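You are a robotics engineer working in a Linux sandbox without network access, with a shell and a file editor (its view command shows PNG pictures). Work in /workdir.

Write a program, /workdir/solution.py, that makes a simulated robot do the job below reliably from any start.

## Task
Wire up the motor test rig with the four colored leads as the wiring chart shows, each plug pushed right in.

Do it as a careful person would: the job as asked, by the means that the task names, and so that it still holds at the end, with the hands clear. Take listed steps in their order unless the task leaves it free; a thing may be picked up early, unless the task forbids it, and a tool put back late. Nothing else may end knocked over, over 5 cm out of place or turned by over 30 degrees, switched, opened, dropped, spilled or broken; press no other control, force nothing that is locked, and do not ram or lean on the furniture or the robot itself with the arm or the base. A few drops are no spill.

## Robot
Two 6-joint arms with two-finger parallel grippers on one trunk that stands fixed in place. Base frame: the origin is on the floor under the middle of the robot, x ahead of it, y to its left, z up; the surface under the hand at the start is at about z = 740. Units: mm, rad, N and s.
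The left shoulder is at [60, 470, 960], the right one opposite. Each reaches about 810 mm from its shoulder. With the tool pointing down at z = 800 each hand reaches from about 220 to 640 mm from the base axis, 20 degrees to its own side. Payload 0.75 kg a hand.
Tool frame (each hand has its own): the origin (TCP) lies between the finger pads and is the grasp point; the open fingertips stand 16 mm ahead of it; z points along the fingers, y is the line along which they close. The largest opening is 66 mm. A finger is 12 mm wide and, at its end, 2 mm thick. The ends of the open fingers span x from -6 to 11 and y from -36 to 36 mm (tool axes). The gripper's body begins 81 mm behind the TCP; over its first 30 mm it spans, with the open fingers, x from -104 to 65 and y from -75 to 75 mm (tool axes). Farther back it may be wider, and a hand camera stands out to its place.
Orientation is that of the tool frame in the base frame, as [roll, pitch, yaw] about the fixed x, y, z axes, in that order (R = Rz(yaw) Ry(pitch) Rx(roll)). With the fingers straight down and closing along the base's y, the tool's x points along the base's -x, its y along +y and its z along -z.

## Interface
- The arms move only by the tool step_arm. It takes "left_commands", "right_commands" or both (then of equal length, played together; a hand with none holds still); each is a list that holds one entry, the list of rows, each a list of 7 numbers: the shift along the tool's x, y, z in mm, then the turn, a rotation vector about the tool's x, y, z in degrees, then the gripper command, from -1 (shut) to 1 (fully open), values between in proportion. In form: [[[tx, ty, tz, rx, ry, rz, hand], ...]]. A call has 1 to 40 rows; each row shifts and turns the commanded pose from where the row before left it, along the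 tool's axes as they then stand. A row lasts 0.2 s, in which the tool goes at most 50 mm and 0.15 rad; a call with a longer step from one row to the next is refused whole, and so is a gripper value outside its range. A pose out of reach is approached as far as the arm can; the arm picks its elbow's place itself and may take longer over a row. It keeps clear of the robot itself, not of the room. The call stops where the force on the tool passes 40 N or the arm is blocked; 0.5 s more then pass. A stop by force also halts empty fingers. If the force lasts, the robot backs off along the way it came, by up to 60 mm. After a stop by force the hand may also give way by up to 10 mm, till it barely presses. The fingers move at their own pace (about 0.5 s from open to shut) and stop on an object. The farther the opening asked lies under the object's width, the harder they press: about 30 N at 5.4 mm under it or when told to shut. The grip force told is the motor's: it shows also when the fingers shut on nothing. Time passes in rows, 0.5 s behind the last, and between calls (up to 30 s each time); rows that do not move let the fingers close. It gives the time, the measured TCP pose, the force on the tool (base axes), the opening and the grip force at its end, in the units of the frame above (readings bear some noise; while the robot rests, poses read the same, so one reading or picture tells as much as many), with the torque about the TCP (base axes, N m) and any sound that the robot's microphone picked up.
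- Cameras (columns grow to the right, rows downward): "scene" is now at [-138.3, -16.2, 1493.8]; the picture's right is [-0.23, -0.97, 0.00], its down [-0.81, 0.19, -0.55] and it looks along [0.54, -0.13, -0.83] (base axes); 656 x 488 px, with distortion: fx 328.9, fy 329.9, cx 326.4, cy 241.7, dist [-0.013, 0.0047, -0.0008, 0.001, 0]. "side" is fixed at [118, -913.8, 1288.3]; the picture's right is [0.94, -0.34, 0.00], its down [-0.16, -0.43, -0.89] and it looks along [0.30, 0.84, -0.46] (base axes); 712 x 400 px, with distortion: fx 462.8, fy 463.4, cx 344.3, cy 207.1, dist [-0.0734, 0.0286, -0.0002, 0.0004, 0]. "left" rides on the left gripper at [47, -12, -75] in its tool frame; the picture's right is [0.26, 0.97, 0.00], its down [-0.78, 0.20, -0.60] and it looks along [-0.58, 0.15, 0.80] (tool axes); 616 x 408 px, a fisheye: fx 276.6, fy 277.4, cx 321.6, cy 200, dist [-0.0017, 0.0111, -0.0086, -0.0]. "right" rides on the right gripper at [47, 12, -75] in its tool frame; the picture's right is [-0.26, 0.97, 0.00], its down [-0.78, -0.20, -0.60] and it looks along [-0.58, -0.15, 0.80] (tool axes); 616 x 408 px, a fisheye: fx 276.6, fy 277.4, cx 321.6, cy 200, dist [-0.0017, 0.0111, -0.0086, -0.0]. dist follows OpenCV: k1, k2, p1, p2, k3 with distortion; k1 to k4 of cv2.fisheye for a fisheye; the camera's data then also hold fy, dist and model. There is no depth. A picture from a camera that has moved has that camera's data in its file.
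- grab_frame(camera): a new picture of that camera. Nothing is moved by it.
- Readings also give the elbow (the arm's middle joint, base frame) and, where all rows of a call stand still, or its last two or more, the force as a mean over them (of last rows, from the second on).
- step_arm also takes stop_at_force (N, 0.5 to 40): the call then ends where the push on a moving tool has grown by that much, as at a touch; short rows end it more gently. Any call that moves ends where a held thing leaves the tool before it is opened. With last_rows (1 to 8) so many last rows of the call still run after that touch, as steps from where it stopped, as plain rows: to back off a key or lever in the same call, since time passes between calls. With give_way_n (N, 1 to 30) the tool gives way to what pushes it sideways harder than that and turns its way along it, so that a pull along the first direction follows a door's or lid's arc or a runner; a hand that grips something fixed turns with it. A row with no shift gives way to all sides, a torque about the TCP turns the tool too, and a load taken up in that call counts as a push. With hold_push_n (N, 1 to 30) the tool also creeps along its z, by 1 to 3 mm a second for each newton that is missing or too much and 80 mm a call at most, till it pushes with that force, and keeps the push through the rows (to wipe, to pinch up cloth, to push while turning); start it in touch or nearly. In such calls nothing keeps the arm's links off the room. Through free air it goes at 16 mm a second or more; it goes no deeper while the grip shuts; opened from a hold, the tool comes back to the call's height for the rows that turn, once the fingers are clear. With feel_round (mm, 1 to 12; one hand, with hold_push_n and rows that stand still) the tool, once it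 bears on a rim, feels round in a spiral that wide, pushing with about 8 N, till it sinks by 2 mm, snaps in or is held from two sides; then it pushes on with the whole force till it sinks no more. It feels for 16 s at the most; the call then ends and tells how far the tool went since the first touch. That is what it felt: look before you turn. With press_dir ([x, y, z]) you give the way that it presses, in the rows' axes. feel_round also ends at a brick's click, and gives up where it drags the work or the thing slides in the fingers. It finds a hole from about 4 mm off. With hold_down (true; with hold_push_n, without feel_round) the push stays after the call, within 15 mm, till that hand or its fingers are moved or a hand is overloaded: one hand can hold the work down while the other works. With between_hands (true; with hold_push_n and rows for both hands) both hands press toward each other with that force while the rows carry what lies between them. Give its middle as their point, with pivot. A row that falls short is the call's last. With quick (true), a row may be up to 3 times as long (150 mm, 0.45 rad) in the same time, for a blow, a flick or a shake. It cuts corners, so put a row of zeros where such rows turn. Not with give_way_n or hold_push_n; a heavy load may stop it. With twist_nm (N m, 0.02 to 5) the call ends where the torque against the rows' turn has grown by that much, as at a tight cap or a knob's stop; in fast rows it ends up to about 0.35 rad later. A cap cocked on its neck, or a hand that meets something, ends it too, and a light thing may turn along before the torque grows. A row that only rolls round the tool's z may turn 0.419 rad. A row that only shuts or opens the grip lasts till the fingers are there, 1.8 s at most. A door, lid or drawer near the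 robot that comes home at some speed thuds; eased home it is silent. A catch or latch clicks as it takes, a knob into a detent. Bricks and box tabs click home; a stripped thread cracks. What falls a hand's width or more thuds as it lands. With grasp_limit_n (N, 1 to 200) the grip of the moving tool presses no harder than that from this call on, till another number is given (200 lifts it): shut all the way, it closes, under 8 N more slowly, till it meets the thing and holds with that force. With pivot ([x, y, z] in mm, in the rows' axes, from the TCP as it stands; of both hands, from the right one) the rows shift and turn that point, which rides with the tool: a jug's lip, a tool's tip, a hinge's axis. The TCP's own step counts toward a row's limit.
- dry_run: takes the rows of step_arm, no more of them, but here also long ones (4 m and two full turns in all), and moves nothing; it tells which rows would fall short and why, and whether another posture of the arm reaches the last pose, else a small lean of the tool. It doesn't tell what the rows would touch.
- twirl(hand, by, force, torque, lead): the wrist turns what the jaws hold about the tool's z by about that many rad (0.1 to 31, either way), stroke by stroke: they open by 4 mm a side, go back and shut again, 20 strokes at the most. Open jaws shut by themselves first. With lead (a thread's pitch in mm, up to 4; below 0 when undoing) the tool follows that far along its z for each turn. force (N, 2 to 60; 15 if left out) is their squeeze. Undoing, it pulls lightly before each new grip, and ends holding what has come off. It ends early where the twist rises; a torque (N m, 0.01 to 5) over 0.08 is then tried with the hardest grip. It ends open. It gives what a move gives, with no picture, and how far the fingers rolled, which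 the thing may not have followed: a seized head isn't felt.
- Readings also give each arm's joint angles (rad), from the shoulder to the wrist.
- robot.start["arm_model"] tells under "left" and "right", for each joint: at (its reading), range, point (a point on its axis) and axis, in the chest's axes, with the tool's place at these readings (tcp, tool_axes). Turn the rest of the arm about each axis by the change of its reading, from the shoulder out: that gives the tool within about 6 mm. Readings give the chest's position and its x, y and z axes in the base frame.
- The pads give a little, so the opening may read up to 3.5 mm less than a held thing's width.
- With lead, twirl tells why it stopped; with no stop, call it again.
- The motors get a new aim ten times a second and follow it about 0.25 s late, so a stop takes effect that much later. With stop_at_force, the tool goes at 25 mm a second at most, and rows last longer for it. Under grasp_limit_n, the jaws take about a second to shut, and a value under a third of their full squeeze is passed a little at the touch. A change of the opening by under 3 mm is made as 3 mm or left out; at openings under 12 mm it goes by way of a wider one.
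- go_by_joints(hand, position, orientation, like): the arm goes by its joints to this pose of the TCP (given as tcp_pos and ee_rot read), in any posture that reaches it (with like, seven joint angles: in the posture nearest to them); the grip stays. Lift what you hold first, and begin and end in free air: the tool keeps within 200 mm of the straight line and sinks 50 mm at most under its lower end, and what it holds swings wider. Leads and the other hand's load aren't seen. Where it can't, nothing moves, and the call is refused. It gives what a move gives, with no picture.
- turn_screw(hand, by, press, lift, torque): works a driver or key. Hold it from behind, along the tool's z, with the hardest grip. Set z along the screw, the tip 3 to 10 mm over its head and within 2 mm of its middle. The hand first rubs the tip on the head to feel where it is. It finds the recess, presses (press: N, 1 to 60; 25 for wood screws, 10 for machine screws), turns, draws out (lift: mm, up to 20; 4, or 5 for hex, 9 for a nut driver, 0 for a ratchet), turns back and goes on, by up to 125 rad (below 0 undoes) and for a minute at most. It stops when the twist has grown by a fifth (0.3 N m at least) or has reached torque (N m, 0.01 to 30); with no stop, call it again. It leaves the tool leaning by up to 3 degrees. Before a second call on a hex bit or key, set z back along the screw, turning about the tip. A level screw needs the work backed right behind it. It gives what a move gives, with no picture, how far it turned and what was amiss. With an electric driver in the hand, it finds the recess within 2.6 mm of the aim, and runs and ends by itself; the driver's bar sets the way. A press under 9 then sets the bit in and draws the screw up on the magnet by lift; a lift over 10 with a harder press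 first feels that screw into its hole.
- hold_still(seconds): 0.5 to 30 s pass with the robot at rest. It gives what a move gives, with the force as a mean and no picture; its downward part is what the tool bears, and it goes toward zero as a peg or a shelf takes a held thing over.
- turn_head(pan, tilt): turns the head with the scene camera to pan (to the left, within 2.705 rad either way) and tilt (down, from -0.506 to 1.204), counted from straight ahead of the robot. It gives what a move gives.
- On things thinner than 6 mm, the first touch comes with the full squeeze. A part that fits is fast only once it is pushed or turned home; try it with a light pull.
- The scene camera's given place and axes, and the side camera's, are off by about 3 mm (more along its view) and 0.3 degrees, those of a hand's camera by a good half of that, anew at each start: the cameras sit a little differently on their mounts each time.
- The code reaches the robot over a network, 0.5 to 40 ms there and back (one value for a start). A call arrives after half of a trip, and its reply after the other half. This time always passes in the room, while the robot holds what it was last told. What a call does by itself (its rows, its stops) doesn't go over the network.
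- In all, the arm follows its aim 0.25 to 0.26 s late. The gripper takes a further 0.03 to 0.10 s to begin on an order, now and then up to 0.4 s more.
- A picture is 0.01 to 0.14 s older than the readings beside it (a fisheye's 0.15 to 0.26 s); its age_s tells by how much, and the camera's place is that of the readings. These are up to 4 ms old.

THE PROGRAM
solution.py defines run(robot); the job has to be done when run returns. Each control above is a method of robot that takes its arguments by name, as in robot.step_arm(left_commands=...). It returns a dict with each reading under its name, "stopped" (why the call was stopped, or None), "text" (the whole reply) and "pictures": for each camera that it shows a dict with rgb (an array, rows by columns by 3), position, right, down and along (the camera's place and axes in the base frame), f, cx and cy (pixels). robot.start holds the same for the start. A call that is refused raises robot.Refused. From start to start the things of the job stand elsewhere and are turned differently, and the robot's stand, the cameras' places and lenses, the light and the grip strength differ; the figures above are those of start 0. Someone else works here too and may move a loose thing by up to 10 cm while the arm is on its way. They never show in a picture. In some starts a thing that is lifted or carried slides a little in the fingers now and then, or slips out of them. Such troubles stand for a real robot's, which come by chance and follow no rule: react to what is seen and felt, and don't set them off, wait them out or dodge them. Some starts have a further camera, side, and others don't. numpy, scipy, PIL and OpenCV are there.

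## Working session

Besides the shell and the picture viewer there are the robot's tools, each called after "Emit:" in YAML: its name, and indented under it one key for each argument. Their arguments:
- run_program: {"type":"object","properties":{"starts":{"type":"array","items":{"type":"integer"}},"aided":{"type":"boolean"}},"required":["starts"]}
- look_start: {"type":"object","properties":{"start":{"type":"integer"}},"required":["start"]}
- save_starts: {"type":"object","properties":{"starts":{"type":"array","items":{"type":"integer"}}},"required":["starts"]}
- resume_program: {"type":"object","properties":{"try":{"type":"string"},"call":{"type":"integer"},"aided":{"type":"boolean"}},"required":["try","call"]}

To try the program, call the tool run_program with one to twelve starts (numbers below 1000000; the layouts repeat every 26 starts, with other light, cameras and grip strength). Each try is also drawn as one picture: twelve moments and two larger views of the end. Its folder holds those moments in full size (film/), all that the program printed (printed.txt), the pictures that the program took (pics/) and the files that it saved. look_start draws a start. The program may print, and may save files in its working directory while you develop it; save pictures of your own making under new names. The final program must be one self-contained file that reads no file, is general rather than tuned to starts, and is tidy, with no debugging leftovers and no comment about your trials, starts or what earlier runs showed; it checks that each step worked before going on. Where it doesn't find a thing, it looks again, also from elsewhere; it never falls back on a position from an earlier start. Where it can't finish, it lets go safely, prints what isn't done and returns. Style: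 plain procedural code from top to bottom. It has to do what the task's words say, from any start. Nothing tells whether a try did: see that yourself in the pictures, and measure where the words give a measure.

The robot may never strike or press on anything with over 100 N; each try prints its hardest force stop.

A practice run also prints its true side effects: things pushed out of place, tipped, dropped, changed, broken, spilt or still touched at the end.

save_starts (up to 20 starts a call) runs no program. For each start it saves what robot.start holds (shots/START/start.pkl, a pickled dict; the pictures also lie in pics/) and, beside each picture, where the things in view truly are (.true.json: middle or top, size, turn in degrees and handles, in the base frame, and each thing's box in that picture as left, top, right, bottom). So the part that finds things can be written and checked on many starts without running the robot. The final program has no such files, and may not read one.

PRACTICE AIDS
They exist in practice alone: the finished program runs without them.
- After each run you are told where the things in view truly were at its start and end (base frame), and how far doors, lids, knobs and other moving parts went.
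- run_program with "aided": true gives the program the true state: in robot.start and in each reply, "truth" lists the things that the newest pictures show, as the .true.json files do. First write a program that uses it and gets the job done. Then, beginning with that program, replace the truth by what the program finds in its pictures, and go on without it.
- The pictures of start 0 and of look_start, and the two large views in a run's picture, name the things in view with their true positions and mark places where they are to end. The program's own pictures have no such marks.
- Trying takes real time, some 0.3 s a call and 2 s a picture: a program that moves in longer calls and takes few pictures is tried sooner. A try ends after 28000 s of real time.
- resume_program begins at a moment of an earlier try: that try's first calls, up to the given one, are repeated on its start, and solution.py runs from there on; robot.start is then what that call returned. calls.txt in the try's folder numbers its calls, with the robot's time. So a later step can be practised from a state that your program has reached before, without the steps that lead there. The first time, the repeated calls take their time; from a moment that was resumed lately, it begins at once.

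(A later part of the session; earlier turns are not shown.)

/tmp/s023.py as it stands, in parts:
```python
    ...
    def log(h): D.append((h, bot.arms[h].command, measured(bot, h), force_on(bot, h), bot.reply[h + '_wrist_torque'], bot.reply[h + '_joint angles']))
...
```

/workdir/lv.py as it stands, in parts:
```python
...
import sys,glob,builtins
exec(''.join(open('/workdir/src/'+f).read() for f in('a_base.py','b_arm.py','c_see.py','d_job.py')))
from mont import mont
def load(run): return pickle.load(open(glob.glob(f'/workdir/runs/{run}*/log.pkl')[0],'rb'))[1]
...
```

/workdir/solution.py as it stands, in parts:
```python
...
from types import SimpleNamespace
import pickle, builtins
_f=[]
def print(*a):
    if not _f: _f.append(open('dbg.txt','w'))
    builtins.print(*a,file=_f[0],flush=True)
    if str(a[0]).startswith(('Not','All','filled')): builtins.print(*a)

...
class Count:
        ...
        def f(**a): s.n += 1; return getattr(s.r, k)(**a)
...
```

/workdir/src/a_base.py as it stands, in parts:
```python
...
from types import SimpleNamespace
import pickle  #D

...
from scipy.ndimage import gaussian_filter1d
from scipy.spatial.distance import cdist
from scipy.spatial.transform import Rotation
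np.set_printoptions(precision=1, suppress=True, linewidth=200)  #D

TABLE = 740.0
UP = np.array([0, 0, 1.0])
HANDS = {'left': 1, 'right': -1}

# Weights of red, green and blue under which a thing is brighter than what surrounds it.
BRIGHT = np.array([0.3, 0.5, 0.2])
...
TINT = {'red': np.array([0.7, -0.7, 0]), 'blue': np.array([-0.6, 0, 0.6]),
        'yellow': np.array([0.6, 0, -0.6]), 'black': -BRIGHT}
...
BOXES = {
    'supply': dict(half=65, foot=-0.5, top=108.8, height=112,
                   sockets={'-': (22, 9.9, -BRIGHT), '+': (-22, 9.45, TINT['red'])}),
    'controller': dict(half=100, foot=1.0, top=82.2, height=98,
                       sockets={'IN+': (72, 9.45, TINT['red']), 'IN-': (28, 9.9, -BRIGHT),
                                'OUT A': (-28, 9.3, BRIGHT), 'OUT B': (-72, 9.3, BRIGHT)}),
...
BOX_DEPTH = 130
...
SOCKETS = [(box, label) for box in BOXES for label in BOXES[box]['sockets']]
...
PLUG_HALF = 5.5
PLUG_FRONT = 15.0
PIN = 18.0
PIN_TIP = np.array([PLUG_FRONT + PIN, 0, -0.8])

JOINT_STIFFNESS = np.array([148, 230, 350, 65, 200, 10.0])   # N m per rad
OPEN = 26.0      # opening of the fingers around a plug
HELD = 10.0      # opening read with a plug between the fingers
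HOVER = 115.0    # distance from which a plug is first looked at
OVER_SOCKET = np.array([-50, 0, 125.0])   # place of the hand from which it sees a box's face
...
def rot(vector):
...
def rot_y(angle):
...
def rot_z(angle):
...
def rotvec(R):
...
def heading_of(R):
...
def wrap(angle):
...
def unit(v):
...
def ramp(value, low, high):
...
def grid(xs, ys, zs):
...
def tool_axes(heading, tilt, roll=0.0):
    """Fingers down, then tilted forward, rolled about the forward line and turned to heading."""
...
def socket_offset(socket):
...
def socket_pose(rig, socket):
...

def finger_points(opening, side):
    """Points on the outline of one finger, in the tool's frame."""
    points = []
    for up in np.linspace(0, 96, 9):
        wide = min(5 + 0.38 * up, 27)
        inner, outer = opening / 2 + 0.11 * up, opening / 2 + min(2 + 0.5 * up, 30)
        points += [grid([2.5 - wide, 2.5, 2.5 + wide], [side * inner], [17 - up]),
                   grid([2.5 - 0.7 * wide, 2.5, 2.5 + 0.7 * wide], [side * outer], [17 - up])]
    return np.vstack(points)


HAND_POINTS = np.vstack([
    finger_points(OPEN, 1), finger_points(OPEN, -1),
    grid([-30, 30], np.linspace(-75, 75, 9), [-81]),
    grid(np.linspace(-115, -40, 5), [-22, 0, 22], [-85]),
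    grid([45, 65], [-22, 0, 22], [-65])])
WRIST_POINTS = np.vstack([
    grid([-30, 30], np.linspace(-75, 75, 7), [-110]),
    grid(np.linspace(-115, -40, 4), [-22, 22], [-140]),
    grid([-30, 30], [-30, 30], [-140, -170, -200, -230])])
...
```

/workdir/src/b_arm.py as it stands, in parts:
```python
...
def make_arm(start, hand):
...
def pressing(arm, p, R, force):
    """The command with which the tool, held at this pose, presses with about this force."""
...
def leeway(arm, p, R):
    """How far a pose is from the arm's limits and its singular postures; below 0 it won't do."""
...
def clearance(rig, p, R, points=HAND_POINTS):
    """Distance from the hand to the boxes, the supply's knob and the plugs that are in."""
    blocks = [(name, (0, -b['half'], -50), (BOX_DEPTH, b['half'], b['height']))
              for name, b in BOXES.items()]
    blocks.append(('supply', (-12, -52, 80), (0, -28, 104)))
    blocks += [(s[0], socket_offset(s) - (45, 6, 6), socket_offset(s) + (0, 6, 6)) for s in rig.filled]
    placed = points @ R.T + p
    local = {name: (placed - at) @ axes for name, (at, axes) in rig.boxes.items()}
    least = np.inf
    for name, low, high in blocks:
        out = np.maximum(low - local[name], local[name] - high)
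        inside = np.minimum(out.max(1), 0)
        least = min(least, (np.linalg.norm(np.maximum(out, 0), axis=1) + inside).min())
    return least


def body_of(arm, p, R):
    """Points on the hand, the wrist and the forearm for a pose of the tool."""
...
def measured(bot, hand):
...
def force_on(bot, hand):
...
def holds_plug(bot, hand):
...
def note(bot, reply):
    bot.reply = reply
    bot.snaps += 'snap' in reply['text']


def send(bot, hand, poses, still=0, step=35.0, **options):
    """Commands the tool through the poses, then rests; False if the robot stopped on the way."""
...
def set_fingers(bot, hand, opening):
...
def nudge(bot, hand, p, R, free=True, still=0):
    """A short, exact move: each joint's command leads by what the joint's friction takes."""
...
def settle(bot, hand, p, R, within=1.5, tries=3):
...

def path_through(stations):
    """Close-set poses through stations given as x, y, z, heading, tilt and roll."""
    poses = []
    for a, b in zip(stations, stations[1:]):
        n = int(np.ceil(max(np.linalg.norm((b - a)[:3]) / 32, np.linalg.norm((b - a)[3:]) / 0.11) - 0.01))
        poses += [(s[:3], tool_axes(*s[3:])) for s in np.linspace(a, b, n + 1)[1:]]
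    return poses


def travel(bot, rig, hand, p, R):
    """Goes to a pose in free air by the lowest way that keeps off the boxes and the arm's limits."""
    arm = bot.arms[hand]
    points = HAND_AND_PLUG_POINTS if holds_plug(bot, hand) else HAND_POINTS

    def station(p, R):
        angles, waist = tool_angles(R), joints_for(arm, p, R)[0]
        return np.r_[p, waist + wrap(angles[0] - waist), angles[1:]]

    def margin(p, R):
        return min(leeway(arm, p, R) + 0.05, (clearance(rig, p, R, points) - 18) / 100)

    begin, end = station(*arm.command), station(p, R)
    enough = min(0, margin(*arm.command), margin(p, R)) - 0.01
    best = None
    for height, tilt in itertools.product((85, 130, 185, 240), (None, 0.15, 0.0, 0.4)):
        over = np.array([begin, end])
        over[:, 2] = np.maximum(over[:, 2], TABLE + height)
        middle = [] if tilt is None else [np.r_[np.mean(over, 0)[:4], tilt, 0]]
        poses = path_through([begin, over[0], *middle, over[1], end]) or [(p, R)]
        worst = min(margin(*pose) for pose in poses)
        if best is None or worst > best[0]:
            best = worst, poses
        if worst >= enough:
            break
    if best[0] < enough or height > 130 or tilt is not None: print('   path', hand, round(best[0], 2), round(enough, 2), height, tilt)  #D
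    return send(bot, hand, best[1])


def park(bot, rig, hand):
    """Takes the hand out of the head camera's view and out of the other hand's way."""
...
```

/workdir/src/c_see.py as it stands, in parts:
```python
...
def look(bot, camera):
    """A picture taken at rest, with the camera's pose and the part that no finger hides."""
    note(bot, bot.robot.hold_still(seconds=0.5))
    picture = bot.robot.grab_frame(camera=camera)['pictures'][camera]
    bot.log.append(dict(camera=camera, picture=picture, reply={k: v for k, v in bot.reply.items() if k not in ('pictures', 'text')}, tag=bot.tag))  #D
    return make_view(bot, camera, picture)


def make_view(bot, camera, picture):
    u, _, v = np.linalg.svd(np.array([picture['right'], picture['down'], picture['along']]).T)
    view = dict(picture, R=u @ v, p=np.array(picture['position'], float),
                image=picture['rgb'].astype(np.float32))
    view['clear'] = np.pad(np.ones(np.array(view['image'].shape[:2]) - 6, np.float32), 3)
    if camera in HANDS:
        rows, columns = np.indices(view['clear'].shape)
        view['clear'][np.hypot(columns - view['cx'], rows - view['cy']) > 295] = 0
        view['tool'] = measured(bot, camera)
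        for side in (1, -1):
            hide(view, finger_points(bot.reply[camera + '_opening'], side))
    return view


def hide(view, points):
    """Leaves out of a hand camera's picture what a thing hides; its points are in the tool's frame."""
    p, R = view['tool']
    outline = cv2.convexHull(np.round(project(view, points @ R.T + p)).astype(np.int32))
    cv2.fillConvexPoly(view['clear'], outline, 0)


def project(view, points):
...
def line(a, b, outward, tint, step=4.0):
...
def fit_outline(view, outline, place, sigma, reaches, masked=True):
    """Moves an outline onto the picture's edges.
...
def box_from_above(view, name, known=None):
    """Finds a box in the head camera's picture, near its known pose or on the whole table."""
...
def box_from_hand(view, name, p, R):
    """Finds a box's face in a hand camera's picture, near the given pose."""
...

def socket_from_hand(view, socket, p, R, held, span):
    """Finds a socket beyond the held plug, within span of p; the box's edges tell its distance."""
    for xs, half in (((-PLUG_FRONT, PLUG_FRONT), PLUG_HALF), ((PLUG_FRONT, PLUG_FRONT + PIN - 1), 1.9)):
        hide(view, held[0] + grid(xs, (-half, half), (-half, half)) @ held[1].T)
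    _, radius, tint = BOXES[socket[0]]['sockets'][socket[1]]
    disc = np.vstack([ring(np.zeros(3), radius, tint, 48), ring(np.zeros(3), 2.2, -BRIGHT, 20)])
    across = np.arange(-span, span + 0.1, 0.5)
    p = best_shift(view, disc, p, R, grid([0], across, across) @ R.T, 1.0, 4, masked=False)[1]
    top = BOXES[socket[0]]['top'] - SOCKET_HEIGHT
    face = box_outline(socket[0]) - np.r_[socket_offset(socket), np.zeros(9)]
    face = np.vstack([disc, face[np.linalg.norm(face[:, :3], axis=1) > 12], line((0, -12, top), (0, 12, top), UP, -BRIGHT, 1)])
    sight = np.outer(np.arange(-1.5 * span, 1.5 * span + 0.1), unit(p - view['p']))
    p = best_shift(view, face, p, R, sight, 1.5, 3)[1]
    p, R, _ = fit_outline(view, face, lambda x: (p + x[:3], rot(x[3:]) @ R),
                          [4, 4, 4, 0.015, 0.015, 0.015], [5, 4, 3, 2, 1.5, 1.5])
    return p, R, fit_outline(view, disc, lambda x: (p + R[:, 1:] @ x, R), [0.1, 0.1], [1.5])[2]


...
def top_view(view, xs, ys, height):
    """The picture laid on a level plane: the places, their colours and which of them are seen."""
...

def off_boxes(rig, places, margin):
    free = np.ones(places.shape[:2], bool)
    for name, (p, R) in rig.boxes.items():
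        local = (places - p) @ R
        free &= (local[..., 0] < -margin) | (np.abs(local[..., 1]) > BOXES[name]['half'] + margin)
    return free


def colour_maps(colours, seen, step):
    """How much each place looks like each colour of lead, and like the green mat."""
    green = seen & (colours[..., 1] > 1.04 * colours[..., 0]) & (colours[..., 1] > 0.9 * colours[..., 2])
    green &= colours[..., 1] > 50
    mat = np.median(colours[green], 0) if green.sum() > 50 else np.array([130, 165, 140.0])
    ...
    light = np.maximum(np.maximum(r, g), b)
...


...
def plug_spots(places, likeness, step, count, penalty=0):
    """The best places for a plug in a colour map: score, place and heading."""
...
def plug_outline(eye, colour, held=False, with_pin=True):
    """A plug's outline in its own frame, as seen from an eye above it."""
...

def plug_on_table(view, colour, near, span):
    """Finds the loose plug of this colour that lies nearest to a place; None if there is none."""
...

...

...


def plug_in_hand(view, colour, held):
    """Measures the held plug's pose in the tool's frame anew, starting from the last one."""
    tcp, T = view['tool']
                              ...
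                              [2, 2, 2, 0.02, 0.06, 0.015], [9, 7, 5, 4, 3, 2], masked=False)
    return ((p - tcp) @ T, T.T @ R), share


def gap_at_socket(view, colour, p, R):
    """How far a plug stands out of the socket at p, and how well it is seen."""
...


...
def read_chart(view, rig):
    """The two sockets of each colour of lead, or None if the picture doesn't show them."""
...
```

```bash
cd /workdir && cp -r src src_030
python - <<'E'
import re
def sub(f,a,b):
    s=open('src/'+f).read(); assert s.count(a)==1,(f,a,s.count(a)); open('src/'+f,'w').write(s.replace(a,b))
# ---- base
sub('a_base.py','from scipy.spatial.distance import cdist\n','from scipy.spatial import cKDTree\n')
sub('a_base.py',"PIN_TIP = np.array([PLUG_FRONT + PIN, 0, -0.8])\n","PIN_TIP = np.array([32, 0, -0.3])\nLEAD = 305.0     # from plug to plug\n")
sub('a_base.py',"HANDS = {'left': 1, 'right': -1}\n","HANDS = {'left': 1, 'right': -1}\nOTHER = {'left': 'right', 'right': 'left'}\n")
sub('a_base.py',"np.set_printoptions(precision=1, suppress=True, linewidth=200)  #D\n","np.set_printoptions(precision=1, suppress=True, linewidth=200)  #D\nLOG, TAG = [], [None]  #D\n")
sub('a_base.py',"def finger_points(","""def free_sockets(rig, colour):
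    return [socket for socket in rig.wiring[colour] if socket not in rig.filled]


def blocks_of(rig):
    \"\"\"The boxes, the supply's knob and the plugs that are in: a box's name and two corners in its frame.\"\"\"
    blocks = [(name, (0, -b['half'], 0), (BOX_DEPTH, b['half'], b['height'])) for name, b in BOXES.items()]
    blocks.append(('supply', (-12, -52, 80), (0, -28, 104)))
    return blocks + [(s[0], socket_offset(s) - (45, 6, 6), socket_offset(s) + (0, 6, 6)) for s in rig.filled]


def finger_points(""")
# ---- arm
s=open('src/b_arm.py').read()
a=s.index('    """Distance from the hand to the boxes'); b=s.index('    placed = points')
s=s[:a]+'''    """Distance from the hand to the things of the rig and to the chart behind it."""
    blocks = blocks_of(rig) + [('controller', (210, -250, 0), (400, 250, 400))]
'''+s[b:]
open('src/b_arm.py','w').write(s)
sub('b_arm.py',"    bot.snaps += 'snap' in reply['text']\n","    bot.snaps += 'snap' in reply['text']\n    bot.pops += 'pop' in reply['text']\n")
sub('b_arm.py',"""    def margin(p, R):
        return min(leeway(arm, p, R) + 0.05, (clearance(rig, p, R, points) - 18) / 100)
""","""    def margin(p, R):
        apart = other.query(body_of(arm, p, R))[0].min()
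        return min(leeway(arm, p, R) + 0.05, (clearance(rig, p, R, points) - 18) / 100, (apart - 50) / 100)
""")
sub('b_arm.py',"""if holds_plug(bot, hand) else HAND_POINTS
""","""if holds_plug(bot, hand) else HAND_POINTS
    other = cKDTree(body_of(bot.arms[OTHER[hand]], *measured(bot, OTHER[hand])))
""")
sub('b_arm.py',"def path_through(","""def touch_down(bot, hand, p, R, doubt):
    \"\"\"Lowers the fingertips till they touch, which is expected within doubt of p.\"\"\"
    if not (settle(bot, hand, p + (doubt + 4) * UP, R, 2) and nudge(bot, hand, p + doubt * UP, R, still=2)):
        return False
    bearing = force_on(bot, hand)[2]
    for height in np.arange(doubt - 2.5, -doubt - 4, -2.5):
        if not nudge(bot, hand, p + height * UP, R, free=False, still=2):
            return False
        if measured(bot, hand)[0][2] > p[2] + height + 1.2 and force_on(bot, hand)[2] > bearing + 3:
            break
    print('   down', measured(bot, hand)[0] - p, height, force_on(bot, hand), round(bearing, 1))  #D
    return True


def circle(bot, hand, R, push, radius, turns):
    \"\"\"Pushes along the x axis of R while the command circles, so that a pin doesn't bind.\"\"\"
    p, T = pressing(bot.arms[hand], *measured(bot, hand), push * R[:, 0])
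    angles = np.arange(8 * turns) * np.pi / 4
    return send(bot, hand, [(p + radius * R @ [0, np.cos(a), np.sin(a)], T) for a in angles] + [(p, T)], still=1)


def path_through(""")
# ---- see
sub('c_see.py',"bot.log.append(dict(","LOG.append(dict(")
sub('c_see.py',"tag=bot.tag","tag=TAG[0]")
sub('c_see.py',"""        view['tool'] = measured(bot, camera)
        for side in (1, -1):
            hide(view, finger_points(bot.reply[camera + '_opening'], side))
""","""        view['tool'] = p, R = measured(bot, camera)
        for side in (1, -1):
            hide(view, p + finger_points(bot.reply[camera + '_opening'], side) @ R.T)
""")
sub('c_see.py',"""    \"\"\"Leaves out of a hand camera's picture what a thing hides; its points are in the tool's frame.\"\"\"
    p, R = view['tool']
    outline = cv2.convexHull(np.round(project(view, points @ R.T + p)).astype(np.int32))
    cv2.fillConvexPoly(view['clear'], outline, 0)
""","""    \"\"\"Leaves out of the picture what a thing with these corners hides.\"\"\"
    cv2.fillConvexPoly(view['clear'], cv2.convexHull(np.round(project(view, points)).astype(np.int32)), 0)
""")
sub('c_see.py',"""def socket_from_hand(view, socket, p, R, held, span):
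    \"\"\"Finds a socket beyond the held plug, within span of p; the box's edges tell its distance.\"\"\"
""","""def socket_from_hand(view, socket, p, R, plug, span):
    \"\"\"Finds a socket beyond a plug, within span of p; the box's edges tell its distance.\"\"\"
""")
sub('c_see.py',"hide(view, held[0] + grid(xs, (-half, half), (-half, half)) @ held[1].T)","hide(view, plug[0] + grid(xs, (-half, half), (-half, half)) @ plug[1].T)")
sub('c_see.py',"""    face = np.vstack([disc, face[np.linalg.norm(face[:, :3], axis=1) > 12], line((0, -12, top), (0, 12, top), UP, -BRIGHT, 1)])
""","""    face = np.vstack([disc, face[np.linalg.norm(face[:, :3], axis=1) > 12],
                      line((0, -12, top), (0, 12, top), UP, -BRIGHT, 1)])
""")
s=open('src/c_see.py').read()
a=s.index('def off_boxes'); b=s.index('def colour_maps'); s=s[:a]+s[b:]
a=s.index('def plug_on_table'); b=s.index('def plug_in_hand')
s=s[:a]+'''def plug_on_table(view, colour, expected, span):
    """Finds the loose plug of this colour that best suits the expected one; None if there is none."""
    near, steps = expected.p, np.arange(-span - 40, span + 40, 1.0)
    places, colours, seen = top_view(view, near[0] + steps, near[1] + steps, near[2])
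    distance = np.linalg.norm(places - near, axis=-1)
    found = []
    for spot in plug_spots(places, colour_maps(colours, seen, 1.0)[colour], 1.0, 2, 0.3 * distance / span):
        sight = (spot.p - view['p']) / (spot.p - view['p'])[2]
        for heading in (spot.heading, spot.heading + np.pi):
            outline = plug_outline((view['p'] - spot.p) @ rot_z(heading), colour)

            def place(x):
                return spot.p + [x[0], x[1], 0] + x[2] * sight, rot_z(heading + x[3]) @ rot([x[4], x[5], 0])

            p, R, share = fit_outline(view, outline, place, [5, 5, 10, 0.2, 0.05, 0.03], [6, 4, 3, 2, 2, 1.5])
            merit = spot.score + share + 0.1 * np.cos(heading - expected.heading) - 0.1 * (heading != spot.heading)
            if spot.score > 0.45 and share > 0.4:
                found.append(SimpleNamespace(p=p, heading=heading_of(R), merit=merit, share=share))
    print('   table', colour, ['%s %.0f m%.2f s%.2f' % (f.p, np.degrees(f.heading), f.merit, f.share) for f in found])  #D
    return max(found, key=lambda plug: plug.merit, default=None)


'''+s[b:]
a=s.index("    return ((p - tcp) @ T, T.T @ R), share"); b=s.index('def gap_at_socket')
s=s[:a]+'''    rear_moved = np.linalg.norm(project(view, p - PLUG_FRONT * R[:, 0])
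                                - project(view, last - PLUG_FRONT * T @ held[1][:, 0]))
    return ((p - tcp) @ T, T.T @ R), share, rear_moved


'''+s[b:]
s=s.replace('''"""Measures the held plug's pose in the tool's frame anew, starting from the last one."""''','''"""The held plug's pose in the tool's frame, how well it is seen and by how many pixels its rear has moved."""''')
open('src/c_see.py','w').write(s)
E
cat > src/d_job.py <<'E'

# ---------------------------------------------------------------- overview

def survey(bot, rig):
    """Looks at the whole table with the hands out of the way; returns the view if it shows the rig."""
    for hand in HANDS:
        park(bot, rig, hand)
    pan = (0.0, 0.15, -0.15)[rig.searches % 3]
    if pan != bot.pan:
        note(bot, bot.robot.turn_head(pan=pan, tilt=0.85))
        bot.pan = pan
    TAG[0] = ('survey', dict(rig.boxes), list(rig.filled))  #D
    view = look(bot, 'scene')
    boxes = {}
    for name in BOXES:
        p, R, share = box_from_above(view, name, rig.boxes.get(name))
        if name in rig.boxes and (share < 0.7 or np.linalg.norm(p - rig.boxes[name][0]) > 8):
            p, R, share = max((p, R, share), box_from_above(view, name), key=lambda found: found[2])
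        if name not in rig.boxes or share < 0.7 or np.linalg.norm(p - rig.boxes[name][0]) > 3: print(' box', name, p, round(np.degrees(heading_of(R))), round(share, 2))  #D
        if share < 0.5:
            return None
        boxes[name] = p, R
    rig.boxes, rig.holds = boxes, {}
    for name, low, high in blocks_of(rig):
        hide(view, boxes[name][0] + grid(*zip(low, high)) @ boxes[name][1].T)
    places, colours, seen = top_view(view, np.arange(170, 640, 2.0), np.arange(-600, 600, 2.0), TABLE + PLUG_HALF)
    maps = colour_maps(colours, seen, 2.0)
    mat = cv2.morphologyEx(maps['mat'].astype(np.uint8), cv2.MORPH_OPEN, np.ones((9, 9)))
    _, labels, stats, _ = cv2.connectedComponentsWithStats(cv2.morphologyEx(mat, cv2.MORPH_CLOSE, np.ones((17, 17))))
    if len(stats) < 2:
        return None
    hull = cv2.convexHull(cv2.findNonZero((labels == 1 + np.argmax(stats[1:, 4])).astype(np.uint8)))
    on_mat = cv2.fillConvexPoly(np.zeros_like(mat), hull, 1)
    # The lane is a strip of the mat that lies before the loops of the connected leads.
    lane = max(places[on_mat > 0][:, 0].min() + 50, boxes['controller'][0][0] - 215)
    rig.map = SimpleNamespace(places=places, likeness=maps, lane=lane,
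                              off_mat=2 * cv2.distanceTransform(1 - on_mat, cv2.DIST_L2, 3),
                              clutter=np.max([maps[c] for c in TINT] + [~seen, on_mat == 0], 0))
    return view


def loose_plugs(rig, colour):
    """The likeliest loose plugs of a colour in the overview, without those looked for in vain."""
    penalty = 0.5 * ramp(rig.map.off_mat, 0, 30)
    for other, place in rig.in_vain:
        if other == colour:
            penalty = penalty + (np.linalg.norm(rig.map.places - place, axis=-1) < 25)
    spots = plug_spots(rig.map.places, rig.map.likeness[colour], 2.0, len(free_sockets(rig, colour)), penalty)
    return [spot for spot in spots if spot.score > 0.4]


def under_loop(rig, colour, places):
    """How surely, from 0 to 1, places on the table lie under a lead's loop once it is connected."""
    (a, A), (b, B) = (socket_pose(rig, socket) for socket in rig.wiring[colour])
    span, offset = np.linalg.norm(b - a), places - (a + b) / 2
    inside = np.minimum(span / 2 - np.abs(offset @ unit(b - a)), 170 - 0.3 * span + offset @ unit(A[:, 0] + B[:, 0]))
    return ramp(inside, -35, -10)


def covered(rig, places):
    return sum(under_loop(rig, colour, places) for colour in rig.wiring if not free_sockets(rig, colour))


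# ---------------------------------------------------------------- planning

def grasp_pose(plug, tilt, backward=False):
    """The hand's pose with the fingertips on the table, beside the middle of a plug's body."""
    heading = plug.heading + np.pi * backward
    tips = plug.p - 3 * rot_z(plug.heading)[:, 0] - PLUG_HALF * UP
    R = tool_axes(heading, tilt)
    return tips - R @ [2.5, 0, 18] + (3.5 + 5 * np.sin(tilt)) * UP, R


def seat_pose(p, R, tilt, roll):
    """The hand's pose around a plug that is home in the socket at p."""
    T = R @ tool_axes(0, tilt, roll)
    return p - (PLUG_FRONT + 3) * R[:, 0] - T @ [2.5, 0, 16], T


def strain(arm, rig, poses):
    """A cost for passing close to limits or things; infinite where a pose can't be taken."""
    room = min(leeway(arm, *pose) for pose in poses)
    if room < 0:
        return np.inf
    gap = min(clearance(rig, *pose) for pose in poses)
    return np.inf if gap < 3 else 3 * ramp(room, 0.25, 0) ** 2 + 8 * ramp(gap, 16, 3) ** 2


def grasp_strain(arm, rig, plug, tilt, backward=False):
    p, R = grasp_pose(plug, tilt, backward)
    return strain(arm, rig, [(p - back * R[:, 2], R) for back in (0, 50, HOVER)] + [(p + 50 * UP, R)])


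def possible_holds(bot, rig, hand):
    """The poses in which a hand can press on the controller's heat sink, with their costs."""
    foot, Q = rig.boxes['controller']
    arm, side, holds = bot.arms[hand], HANDS[hand], []
    points = np.vstack([HAND_POINTS[HAND_POINTS[:, 2] < -35], WRIST_POINTS])
    for x, y, heading, tilt, spin in itertools.product((72, 92), (0, 25, 48), np.radians(range(-100, 21, 20)),
                                                       (0.3, 0.55, 0.8, 1.0), (-0.8, -0.4, 0, 0.4, 0.8)):
        T = tool_axes(side * heading, tilt) @ rot_z(spin)
        p = foot + Q @ [x, side * y, BOXES['controller']['height']] - T @ [2.5, 0, 17]
        room = min(leeway(arm, p + height * UP, T) for height in (0, -40, 45))
        gap = clearance(rig, p, T, points) if room > 0 else 0
        if gap > 10:
            cost = y / 60 + tilt + 0.3 * abs(spin) + 2 * ramp(room, 0.2, 0) ** 2 + 2 * ramp(gap, 30, 10) ** 2
            holds.append(SimpleNamespace(cost=cost, p=p, R=T, body=body_of(arm, p, T)[::2]))
    return sorted(holds, key=lambda hold: hold.cost)


def best_hold(bot, rig, hand, busy_pose):
    """The cost of the best hold that keeps clear of the other arm in its pose, and that hold."""
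    if hand not in rig.holds:
        rig.holds[hand] = possible_holds(bot, rig, hand)
    busy, best = cKDTree(body_of(bot.arms[OTHER[hand]], *busy_pose)), (np.inf, None)
    for hold in rig.holds[hand]:
        if hold.cost >= best[0]:
            break
        gap = busy.query(hold.body, distance_upper_bound=75)[0].min()
        cost = hold.cost + 4 * ramp(gap, 75, 35) ** 2
        if gap > 35 and cost < best[0]:
            best = cost, hold
            hold.gap = gap  #D
    return best


def ways_to_plug_in(bot, rig, socket):
    """For each hand and tilt of the fingers that will do at a socket: the cost and the best roll."""
    p, R = socket_pose(rig, socket)
    ways = {}
    for hand, tilt in itertools.product(HANDS, (0.25, 0.35, 0.45, 0.55, 0.62)):
        best = np.inf, 0
        for roll in (0, 0.15, -0.15, 0.3, -0.3, 0.45, -0.45):
            home, T = seat_pose(p, R, tilt, roll)
            poses = [(home - back * R[:, 0], T) for back in (0, 40, 88)] + [(p + R @ OVER_SOCKET, T)]
            cost = strain(bot.arms[hand], rig, poses) + 3 * abs(roll) + 6 * abs(tilt - 0.42)
            if socket[0] == 'controller' and cost < best[0]:
                # The controller is light: unheld, it gives way, above all to a push near its ends.
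                unheld = 7 if abs(socket_offset(socket)[1]) > 50 else 3
                cost += min(0.4 * best_hold(bot, rig, OTHER[hand], (home, T))[0], unheld)
            best = min(best, (cost, roll))
        if best[0] < np.inf:
            ways[hand, tilt] = best
    return ways


def plan_direct(bot, rig, plug, socket, ways):
    """The easiest way to take a plug from where it lies right to a socket, if there is one."""
    moves = [SimpleNamespace(cost=cost + grasp_strain(bot.arms[hand], rig, plug, tilt), plug=plug, hand=hand,
                             tilt=tilt, backward=False, roll=roll, socket=socket, lay_at=None)
             for (hand, tilt), (cost, roll) in ways.items()]
    return min((move for move in moves if move.cost < np.inf), key=lambda move: move.cost, default=None)


def plan_relay(bot, rig, plug, socket, ways, anchor):
    """The easiest way to lay a plug on a free place from which it can go right to a socket."""
    grasps = sorted((grasp_strain(bot.arms[hand], rig, plug, tilt, backward) + 2 * abs(tilt - 0.25) + backward,
                     hand, tilt, backward)
                    for hand, tilt, backward in itertools.product(HANDS, (0, 0.12, 0.25, 0.4, 0.55), (False, True)))
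    grasps = [grasp for grasp in grasps if grasp[0] < np.inf][:4]
    places = rig.map.places[::10, ::10]
    way = sum(np.linalg.norm(places - end, axis=-1) for end in (plug.p, socket_pose(rig, socket)[0]))
    cost = 40 * cv2.blur(rig.map.clutter.astype(np.float32), (35, 35))[::10, ::10] + 4 * covered(rig, places)
    cost += way / 150 + np.abs(places[..., 1]) / 100
    if anchor is not None:
        cost += np.maximum(np.linalg.norm(places - anchor, axis=-1) - (LEAD - 75), 0) / 8
    best = None
    for k in np.argsort(cost, axis=None)[:300]:
        place, base = places.reshape(-1, 3)[k], cost.flat[k]
        if not grasps or best and base + grasps[0][0] + min(ways.values())[0] > best.total:
            break
        for heading in np.radians(range(-90, 91, 30)):
            laid = SimpleNamespace(p=place, heading=heading)
            pulled = np.cos(heading - np.arctan2(*(place - (plug.p if anchor is None else anchor))[1::-1]))
            first, hand, tilt, backward = min(
                (grasp[0] + grasp_strain(bot.arms[grasp[1]], rig, laid, *grasp[2:]), *grasp[1:]) for grasp in grasps)
            total = base + first + 1 - pulled
            onward = total < (best.total if best else np.inf) and plan_direct(bot, rig, laid, socket, ways)
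            if onward and (not best or total + onward.cost < best.total):
                best = SimpleNamespace(total=total + onward.cost, cost=first + onward.cost + 3.5, plug=plug,
                                       hand=hand, tilt=tilt, backward=backward, socket=socket, lay_at=laid)
    return best


def plan_move(bot, rig, colour, plugs, ways):
    """What to do next with a lead: a plug, the hand that takes it and where it goes."""
    taken = [socket_pose(rig, socket) for socket in rig.wiring[colour] if socket in rig.filled]
    anchor = taken[0][0] - 40 * taken[0][1][:, 0] if taken else None
    pairs = [(plug, socket) for plug in plugs for socket in ways if ways[socket]]
    direct = [plan_direct(bot, rig, plug, socket, ways[socket]) for plug, socket in pairs]

    def burden(plug, socket):
        mishaps = sum(np.linalg.norm(place - plug.p) < 25 for place in rig.mishaps)
        return np.linalg.norm(plug.p - socket_pose(rig, socket)[0]) / 100 + 8 * covered(rig, plug.p) + 5 * mishaps

    def other_end(plug, socket):
        return sum(min(move.cost if move else 8, 8) + 0.8 * burden(*pair) for pair, move in zip(pairs, direct)
                   if pair[0] is not plug and pair[1] != socket)

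    best, least = None, np.inf
    for (plug, socket), move in sorted(zip(pairs, direct), key=lambda entry: burden(*entry[0])):
        besides = burden(plug, socket) + other_end(plug, socket)
        relayed = min(ways[socket].values())[0] + 3.5
        if relayed < min(move.cost if move else np.inf, least - besides):
            relay = plan_relay(bot, rig, plug, socket, ways[socket], anchor)
            move = min(filter(None, (move, relay)), key=lambda option: option.cost, default=None)
        if move and move.cost + besides < least:
            best, least = move, move.cost + besides
    return best


def choose_lead(rig, loose):
    """The lead to go on with: one that lies near its sockets and whose loop will bury no loose plugs."""
    def cost(colour):
        free, buried = free_sockets(rig, colour), 0
        for other in loose:
            if other != colour:
                under = under_loop(rig, colour, np.array([plug.p for plug in loose[other]]))
                buried += 10 * under.min() + under.max()
        way = np.mean([np.linalg.norm(plug.p - socket_pose(rig, s)[0]) for plug in loose[colour] for s in free])
        return (buried - 2 if len(free) == 1 else min(buried, 4)) + way / 150 + 2 * rig.failures[colour]

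    return min(loose, key=cost)


# ---------------------------------------------------------------- taking and laying down

def approach(bot, rig, colour, plugs, sockets):
    """Brings a hand over one of the plugs; returns the move that suits it as it is seen from there."""
    ways = {socket: ways_to_plug_in(bot, rig, socket) for socket in sockets}
    for _ in range(3):
        move = plan_move(bot, rig, colour, plugs, ways)
        if not move:
            return None
        print(' plan', move.hand, move.plug.p, round(np.degrees(move.plug.heading)), 'tilt', move.tilt, move.backward, move.socket[1], (move.lay_at.p, round(np.degrees(move.lay_at.heading))) if move.lay_at else move.roll, round(move.cost, 1))  #D
        park(bot, rig, OTHER[move.hand])
        p, R = grasp_pose(move.plug, move.tilt, move.backward)
        bot.arms[move.hand].grip = OPEN / 33 - 1
        if not travel(bot, rig, move.hand, p - HOVER * R[:, 2], R):
            return None
        TAG[0] = ('hover', colour, move.plug)  #D
        seen = plug_on_table(look(bot, move.hand), colour, move.plug, 50)
        if not seen:
            rig.in_vain.append((colour, move.plug.p))
            return None
        if np.linalg.norm((seen.p - move.plug.p)[:2]) < 25 and abs(wrap(seen.heading - move.plug.heading)) < 0.35:
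            move.plug = seen
            return move
        seen.p[2] = TABLE + PLUG_HALF
        plugs = [seen]
    rig.mishaps.append(plugs[0].p)
    return None


def take(bot, colour, move):
    """Takes the plug under the hand and lifts it; returns its pose in the tool's frame, or None."""
    hand, plug = move.hand, move.plug
    for back in (55, 26):
        p, R = grasp_pose(plug, move.tilt, move.backward)
        if not settle(bot, hand, p - back * R[:, 2], R, 3):
            return None
        TAG[0] = ('near', colour, plug)  #D
        seen = plug_on_table(look(bot, hand), colour, plug, 20)
        if not seen or abs(wrap(seen.heading - plug.heading)) > 0.4:
            return None
        plug = seen
    p, R = grasp_pose(plug, move.tilt, move.backward)
    if not (touch_down(bot, hand, p, R, 7) and set_fingers(bot, hand, 0)):
        return None
    tcp, T = measured(bot, hand)
    print('   grip', bot.reply[hand + '_opening'], bot.reply[hand + '_gripper_force'], tcp - p)  #D
    if abs(bot.reply[hand + '_opening'] - HELD) > 1.8 or not nudge(bot, hand, p + 50 * UP, R, free=False):
        return None
    return ((plug.p - p) @ T * [1, 0, 1], T.T @ rot_z(plug.heading)) if holds_plug(bot, hand) else None


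def let_go(bot, hand):
    """Opens the fingers and draws them clear of the plug."""
    p, R = measured(bot, hand)
    set_fingers(bot, hand, OPEN)
    return nudge(bot, hand, p + 15 * UP - 20 * R[:, 2], R, free=False)


def lay_down(bot, rig, move, place):
    p, R = grasp_pose(place, move.tilt, move.backward)
    done = travel(bot, rig, move.hand, p + 50 * UP, R) and touch_down(bot, move.hand, p, R, 7)
    done = done and nudge(bot, move.hand, measured(bot, move.hand)[0] + 2 * UP, R, free=False)
    return let_go(bot, move.hand) and done


def draw_along(bot, rig, move):
    """Carries the plug along the lane till the lead's other end lies free between the two groups of sockets."""
    middle = rig.boxes['controller'][0][1]
    y = middle + LEAD * np.sign(socket_pose(rig, move.socket)[0][1] - middle)
    for x, tilt in itertools.product(rig.map.lane + np.array([0, 30, 60]), (0.3, 0.15, 0)):
        pose = np.array([x, y, TABLE + 85]), tool_axes(0, tilt)
        if leeway(bot.arms[move.hand], *pose) > 0.1:
            return travel(bot, rig, move.hand, *pose)
    return True


# ---------------------------------------------------------------- plugging in

def find_socket(bot, rig, hand, socket, tilt, roll):
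    """Looks at the box from above its face; returns the view and the socket's pose as this hand sees it."""
    p, R = socket_pose(rig, socket)
    for aside in (0, 25 * HANDS[hand]):
        if not travel(bot, rig, hand, p + R @ (OVER_SOCKET + [0, aside, 0]), R @ tool_axes(0, tilt, roll)):
            return None
        TAG[0] = ('box', socket, rig.boxes[socket[0]])  #D
        view = look(bot, hand)
        foot, Q, share = box_from_hand(view, socket[0], *rig.boxes[socket[0]])
        print('   box', socket[1], (foot + Q @ socket_offset(socket) - p) @ R, np.degrees(rotvec(R.T @ Q)), round(share, 2))  #D
        if share > 0.5:
            return view, foot + Q @ socket_offset(socket), Q
    return None


def pin_place(bot, job):
    """Where the tip of the held plug's pin is in the socket's frame."""
    p, T = measured(bot, job.hand)
    return (p + T @ (job.held[0] + job.held[1] @ PIN_TIP) - job.hole) @ job.R


def pin_pose(job, depth, aside=(0, 0)):
    """The hand's pose that holds the pin in line with the socket, its tip at this place."""
    T = job.R @ rot_y(-0.02) @ rot([job.roll, 0, 0]) @ job.held[1].T
    return job.hole + job.R @ [depth, *aside] - T @ (job.held[0] + job.held[1] @ PIN_TIP), T


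def look_at_pin(bot, job, span, over_mat):
    """Measures the held plug and its socket in one picture; False if either isn't seen."""
    TAG[0] = ('socket', job.colour, job.socket, job.hole, job.R, job.held, span)  #D
    view = look(bot, job.hand)
    held, plug_share, rear_moved = plug_in_hand(view, job.colour, job.held)
    # Only against the mat is the plug's whole outline sure; before the box, its rear tells if it has slid.
    if over_mat or rear_moved > 2:
        job.held = held
    tcp, T = view['tool']
    hole, R, share = socket_from_hand(view, job.socket, job.hole, job.R, (tcp + T @ job.held[0], T @ job.held[1]), span)
    moved = (hole - job.hole) @ R  #D
    if share > 0.4:
        job.hole, job.R = hole, R
    print('   socket moved', moved, round(share, 2), 'tip', job.held[0] + job.held[1] @ PIN_TIP, round(plug_share, 2), round(rear_moved, 1), 'at', pin_place(bot, job))  #D
    return share > 0.4 and plug_share > 0.4 and holds_plug(bot, job.hand)


def line_up(bot, rig, job, aim):
    """Brings the pin close before the hole, looking three times on the way."""
    for depth, span in ((-70, 14), (-20, 6), (-8, 3)):
        # From afar, the socket shows between the fingers only with the hand a little to the side.
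        aside = (-10 * HANDS[job.hand], 0) if depth < -50 else aim
        if strain(bot.arms[job.hand], rig, [pin_pose(job, depth), pin_pose(job, 10)]) == np.inf:
            print('   strained')  #D
            return False
        if not (all(nudge(bot, job.hand, *pin_pose(job, depth - back, aside)) for back in (5, 0))
                and look_at_pin(bot, job, span, depth < -50)):
            return False
    return True


def enter_hole(bot, job, aim):
    """Feeds the pin gently into the hole; False if it meets the face instead."""
    hand = job.hand
    if not (nudge(bot, hand, *pin_pose(job, -5.5, aim)) and nudge(bot, hand, *pin_pose(job, -3, aim), still=3)):
        return False
    rest = force_on(bot, hand)
    trace = []  #D
    for depth in (-1, 1, 3, 5):
        if not nudge(bot, hand, *pin_pose(job, depth, aim), free=False, still=2):
            return False
        trace.append('%.1f:%.0f' % (pin_place(bot, job)[0], (force_on(bot, hand) - rest) @ job.R[:, 0]))  #D
        if (rest - force_on(bot, hand)) @ job.R[:, 0] > 4.5:
            break
    print('     in', aim, ' '.join(trace), pin_place(bot, job), truth(bot, job))  #D
    for push, radius, least in ((4, 3, -9), (5, 3.5, 3), (6, 4, 4), (7, 5, 5), (7, 6, 7)):
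        done = circle(bot, hand, job.R, push, radius, 1)
        print('     enter', push, pin_place(bot, job), force_on(bot, hand) @ job.R, truth(bot, job))  #D
        if not done or not least < pin_place(bot, job)[0] < 8:
            break
    return pin_place(bot, job)[0] > 7


def hold_down(bot, rig, hand, hold):
    """Presses with shut fingers on top of the controller."""
    arm = bot.arms[hand]
    arm.grip = -0.9
    if travel(bot, rig, hand, hold.p + 45 * UP, hold.R) and touch_down(bot, hand, hold.p, hold.R, 16):
        for force in (12, 22):
            send(bot, hand, [pressing(arm, *measured(bot, hand), -force * UP)], still=2, step=5)
    print('   hold', round(hold.cost, 1), round(min(hold.gap, 99)), measured(bot, hand)[0] - hold.p, force_on(bot, hand), round(np.arccos(-hold.R[2, 2]), 2))  #D


def push_home(bot, rig, job):
    """Pushes the plug in, harder and harder, till it snaps; the other hand holds the controller meanwhile."""
    hand, helper, hold = job.hand, OTHER[job.hand], None
    if job.socket[0] == 'controller' and bot.snaps == job.snaps:
        p, T = measured(bot, hand)
        hold = best_hold(bot, rig, helper, (p + 8 * job.R[:, 0], T))[1]
    if hold:
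        hold_down(bot, rig, helper, hold)
    for push, radius in ((7, 6), (8, 6), (9, 7), (10, 6), (12, 8), (14, 6), (16, 8), (18, 7), (20, 9)):
        giving_way = pin_place(bot, job)[0] > PIN + 9
        if bot.snaps > job.snaps or giving_way or not circle(bot, hand, job.R, push, radius, 2):
            break
        print('     push', push, pin_place(bot, job), force_on(bot, hand) @ job.R, truth(bot, job))  #D
    send(bot, hand, [pressing(bot.arms[hand], *measured(bot, hand), np.zeros(3))])
    if hold:
        nudge(bot, helper, hold.p + 45 * UP, hold.R, free=False)
        park(bot, rig, helper)


def plug_in(bot, rig, colour, move, held):
    """Carries the held plug to its socket and pushes it in; returns the job if the pin is in."""
    found = find_socket(bot, rig, move.hand, move.socket, move.tilt, move.roll)
    if not found or not holds_plug(bot, move.hand):
        return None
    job = SimpleNamespace(hand=move.hand, socket=move.socket, colour=colour, tilt=move.tilt, roll=move.roll,
                          held=held, hole=found[1], R=found[2], snaps=bot.snaps)
    p, T = pin_pose(job, -75, (-10 * HANDS[job.hand], 0))
    if not send(bot, job.hand, [(p + 70 * UP, T), (p, T)]):
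        return None
    for aim in ((0, 0), (0, -1.3), (0, 1.3), (0, 0)):
        lined_up = line_up(bot, rig, job, aim)
        if lined_up and enter_hole(bot, job, aim):
            push_home(bot, rig, job)
            return job
        depth, *aside = pin_place(bot, job)
        for back in (0, 6, 14, 30):
            nudge(bot, job.hand, *pin_pose(job, depth - back, aside), free=False)
        if not lined_up:
            break
    return None


def gap_of(bot, rig, hand, colour, socket, tilt, roll):
    """How far the plug stands out of its socket, and the socket's pose; None if no plug is seen there."""
    found = find_socket(bot, rig, hand, socket, tilt, roll)
    if not found:
        return None
    TAG[0] = LOG[-1]['tag'] = ('check', colour, socket, rig.boxes[socket[0]])  #D
    gap, share = gap_at_socket(found[0], colour, *found[1:])
    print('   check', socket[1], 'gap', round(gap, 1), round(share, 2))  #D
    return (gap, *found[1:]) if share > 0.35 else None


def release_and_check(bot, rig, job):
    """Lets go of a plug that was pushed; it is in doubt unless it snapped or is seen to be home."""
    let_go(bot, job.hand)
    seen = gap_of(bot, rig, job.hand, job.colour, job.socket, job.tilt, job.roll)
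    snapped = bot.snaps > job.snaps
    home = seen[0] < (3.5 if snapped else 1.5) if seen else snapped
    if not home:
        rig.doubts.append(job.socket)
    print('RESULT', 'in' if home else 'doubt', job.socket[1])  #D
    return home


def inspect(bot, rig, socket, press_anyway):
    """Looks closely at a plug that was put in and, if it stands out, takes it again and pushes it home."""
    colour = next(colour for colour in rig.wiring if socket in rig.wiring[colour])
    rig.filled.remove(socket)
    ways = ways_to_plug_in(bot, rig, socket)
    rig.filled.append(socket)
    for (hand, tilt), (_, roll) in sorted(ways.items(), key=lambda way: way[1])[:2]:
        park(bot, rig, OTHER[hand])
        bot.arms[hand].grip = OPEN / 33 - 1
        seen = gap_of(bot, rig, hand, colour, socket, tilt, roll)
        if seen:
            break
    else:
        rig.filled.remove(socket)
        return False
    gap, hole, R = seen
    if gap < 2.5 and not press_anyway:
        return True
    p, T = seat_pose(hole - gap * R[:, 0], R, tilt, roll)
    if settle(bot, hand, p - 40 * T[:, 2], T, 3):
        plug = hole - (gap + PLUG_FRONT) * R[:, 0], R
        TAG[0] = ('again', colour, socket, hole, R, plug)  #D
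        hole, R, share = socket_from_hand(look(bot, hand), socket, hole, R, plug, 8)
        print('   again', (hole - seen[1]) @ R, round(share, 2))  #D
        p, T = seat_pose(hole - gap * R[:, 0], R, tilt, roll)
        if share > 0.3 and all(settle(bot, hand, p - back * T[:, 2], T) for back in (18, 0)):
            set_fingers(bot, hand, 0)
    held = (hole - (gap + PLUG_FRONT) * R[:, 0] - p) @ T, T.T @ R
    job = SimpleNamespace(hand=hand, socket=socket, colour=colour, tilt=tilt, roll=roll,
                          held=held, hole=hole, R=R, snaps=bot.snaps)
    if holds_plug(bot, hand) and gap < 2.5:
        circle(bot, hand, R, 7, 4, 1)
    elif holds_plug(bot, hand):
        push_home(bot, rig, job)
    return release_and_check(bot, rig, job)


# ---------------------------------------------------------------- the job

def move_a_plug(bot, rig, colour, plugs):
    """Puts one of a lead's plugs into a socket, or lays it where that can be done from; True if it worked."""
    sockets = free_sockets(rig, colour)
    way, farthest = max((np.linalg.norm(plug.p - socket_pose(rig, s)[0]), s) for plug in plugs for s in sockets)
    # A lead from afar goes to its farthest socket first, which draws its other end along.
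    from_afar = len(sockets) == 2 and way > LEAD + 35
    move = approach(bot, rig, colour, plugs, [farthest] if from_afar else sockets)
    if not move:
        print('RESULT no approach')  #D
        return False
    held = take(bot, colour, move)
    if held and move.lay_at:
        print('RESULT relay')  #D
        return lay_down(bot, rig, move, move.lay_at)
    if not held:
        print('RESULT not taken')  #D
        rig.mishaps.append(move.plug.p)
        if bot.arms[move.hand].grip < -0.9:
            let_go(bot, move.hand)
        return False
    job = (not from_afar or draw_along(bot, rig, move)) and plug_in(bot, rig, colour, move, held)
    if job:
        rig.filled.append(move.socket)
        return release_and_check(bot, rig, job)
    print('RESULT not in', holds_plug(bot, move.hand))  #D
    if holds_plug(bot, move.hand):
        lay_down(bot, rig, move, move.plug)
    else:
        let_go(bot, move.hand)
    return False


def wire_up(bot, rig):
    """Works till every plug is in and has been seen to be home at the end; True if it got there."""
    for _ in range(40):
        view = survey(bot, rig)
        rig.wiring = rig.wiring or (view and read_chart(view, rig))
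        if not (view and rig.wiring):
            rig.searches += 1
        elif rig.doubts:
            print('== inspect', rig.doubts[0], round(bot.reply['t']))  #D
            inspect(bot, rig, rig.doubts.pop(0), False)
        elif len(rig.filled) == len(SOCKETS):
            print('== final', round(bot.reply['t']))  #D
            # After a pop, some plug may have come loose without standing out.
            popped, bot.pops = bot.pops > 0, 0
            if all([inspect(bot, rig, socket, popped) for socket in SOCKETS]):
                return True
        else:
            loose = {colour: loose_plugs(rig, colour) for colour in rig.wiring if free_sockets(rig, colour)}
            loose = {colour: plugs for colour, plugs in loose.items() if plugs}
            if not loose:
                print('== none found')  #D
                rig.searches, rig.in_vain = rig.searches + 1, []
                continue
            colour = choose_lead(rig, loose)
            print('==', colour, round(bot.reply['t']), [(s.p[:2], round(np.degrees(s.heading)), round(float(s.score), 2)) for s in loose[colour]])  #D
            if move_a_plug(bot, rig, colour, loose[colour]):
                rig.in_vain = []
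            else:
                rig.failures[colour] += 1
            if sum(rig.failures.values()) > 5: break  #D
    return False


def truth(bot, job):  #D
    return ' '.join('%s%s/%d/%d' % (t['name'][:3], np.array(t['centre'], int), t['yaw'], t['tilt']) for t in bot.reply.get('truth', []) if 'plug' in t['name'] and np.linalg.norm(t['centre'] - np.array(bot.reply[job.hand + '_tcp_pos'])) < 35)  #D
  #D
  #D
def run(robot):
    bot = SimpleNamespace(robot=robot, reply=robot.start, pan=None, snaps=0, pops=0,
                          arms={hand: make_arm(robot.start, hand) for hand in HANDS})
    for hand, arm in bot.arms.items():
        arm.command = measured(bot, hand)
    rig = SimpleNamespace(boxes={}, map=None, holds={}, wiring=None, filled=[], doubts=[], searches=0,
                          in_vain=[], mishaps=[], failures=dict.fromkeys(TINT, 0))
    try:
        done = wire_up(bot, rig)
    except robot.Refused as refusal:
        print('The robot refused a move:', refusal)
        done = False
    for hand in HANDS:
        if holds_plug(bot, hand):
            let_go(bot, hand)
        park(bot, rig, hand)
    if done:
        print('All eight plugs are home.')
    elif not rig.wiring:
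        print('Not done: the rig or its chart was not found.')
    else:
        left = [' '.join(s) for s in SOCKETS if s not in rig.filled or s in rig.doubts]
        print('Not done:', ', '.join(left) or 'the last check of the plugs')
E
cat > build.py <<'E'
import sys,re
src=''.join(open('/workdir/src/'+f).read() for f in('a_base.py','b_arm.py','c_see.py','d_job.py'))
if len(sys.argv)>1 and sys.argv[1]=='final':
    src='\n'.join(l for l in src.split('\n') if not l.rstrip().endswith('#D'))
else:
    src=src.replace("import pickle  #D","import pickle, builtins\n_f=[]\ndef print(*a):\n    if not _f: _f.append(open('dbg.txt','w'))\n    builtins.print(*a,file=_f[0],flush=True)\n    if str(a[0]).startswith(('Not','All','The')): builtins.print(*a)")
    if len(sys.argv)>1: src+='\n'+open(sys.argv[1]).read()
    src+='''
_run=run
def run(robot):
    try: _run(robot)
    finally: pickle.dump((robot.start['arm_model'], LOG), open('log.pkl', 'wb'))
'''
open('/workdir/solution.py','w').write(src)
E
python build.py && python -m pyflakes solution.py 2>&1 | head; ls runs/030_start1; python - <<'E'
import pickle
st=pickle.load(open('/workdir/shots/0/start.pkl','rb')); print(st.keys()); print(st['text'][:300] if 'text' in st else '')
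E
```

```text
python3.13: No module named pyflakes
calls.txt
dbg.txt
film
film.png
log.pkl
pics
printed.txt
solution.py
state.pkl
dict_keys(['stopped', 'text', 't', 'left_tcp_pos', 'left_ee_rot', 'left_contact_force', 'left_wrist_torque', 'left_opening', 'left_gripper_force', 'left_joint angles', 'left_elbow', 'right_tcp_pos', 'right_ee_rot', 'right_contact_force', 'right_wrist_torque', 'right_opening', 'right_gripper_force', 'right_joint angles', 'right_elbow', 'chest position', 'chest axes', 'head pan, tilt', 'pictures', 'arm_model'])
t: 0.0
left_tcp_pos: [353.2, 21.1, 987.6]
left_ee_rot: [3.13, -0.009, 3.14]
left_contact_force: [-0.7, 0.6, -0.8]
left_wrist_torque: [-0.03, -0.01, 0.04]
left_opening: 66.0
left_gripper_force: 0.1
left_joint angles: [0.991, 0.717, 0.0, 0.717, 0.002, 1.723, 0.99]
left_elbow: [193.1, 267.0, 1147.1]
ri
```

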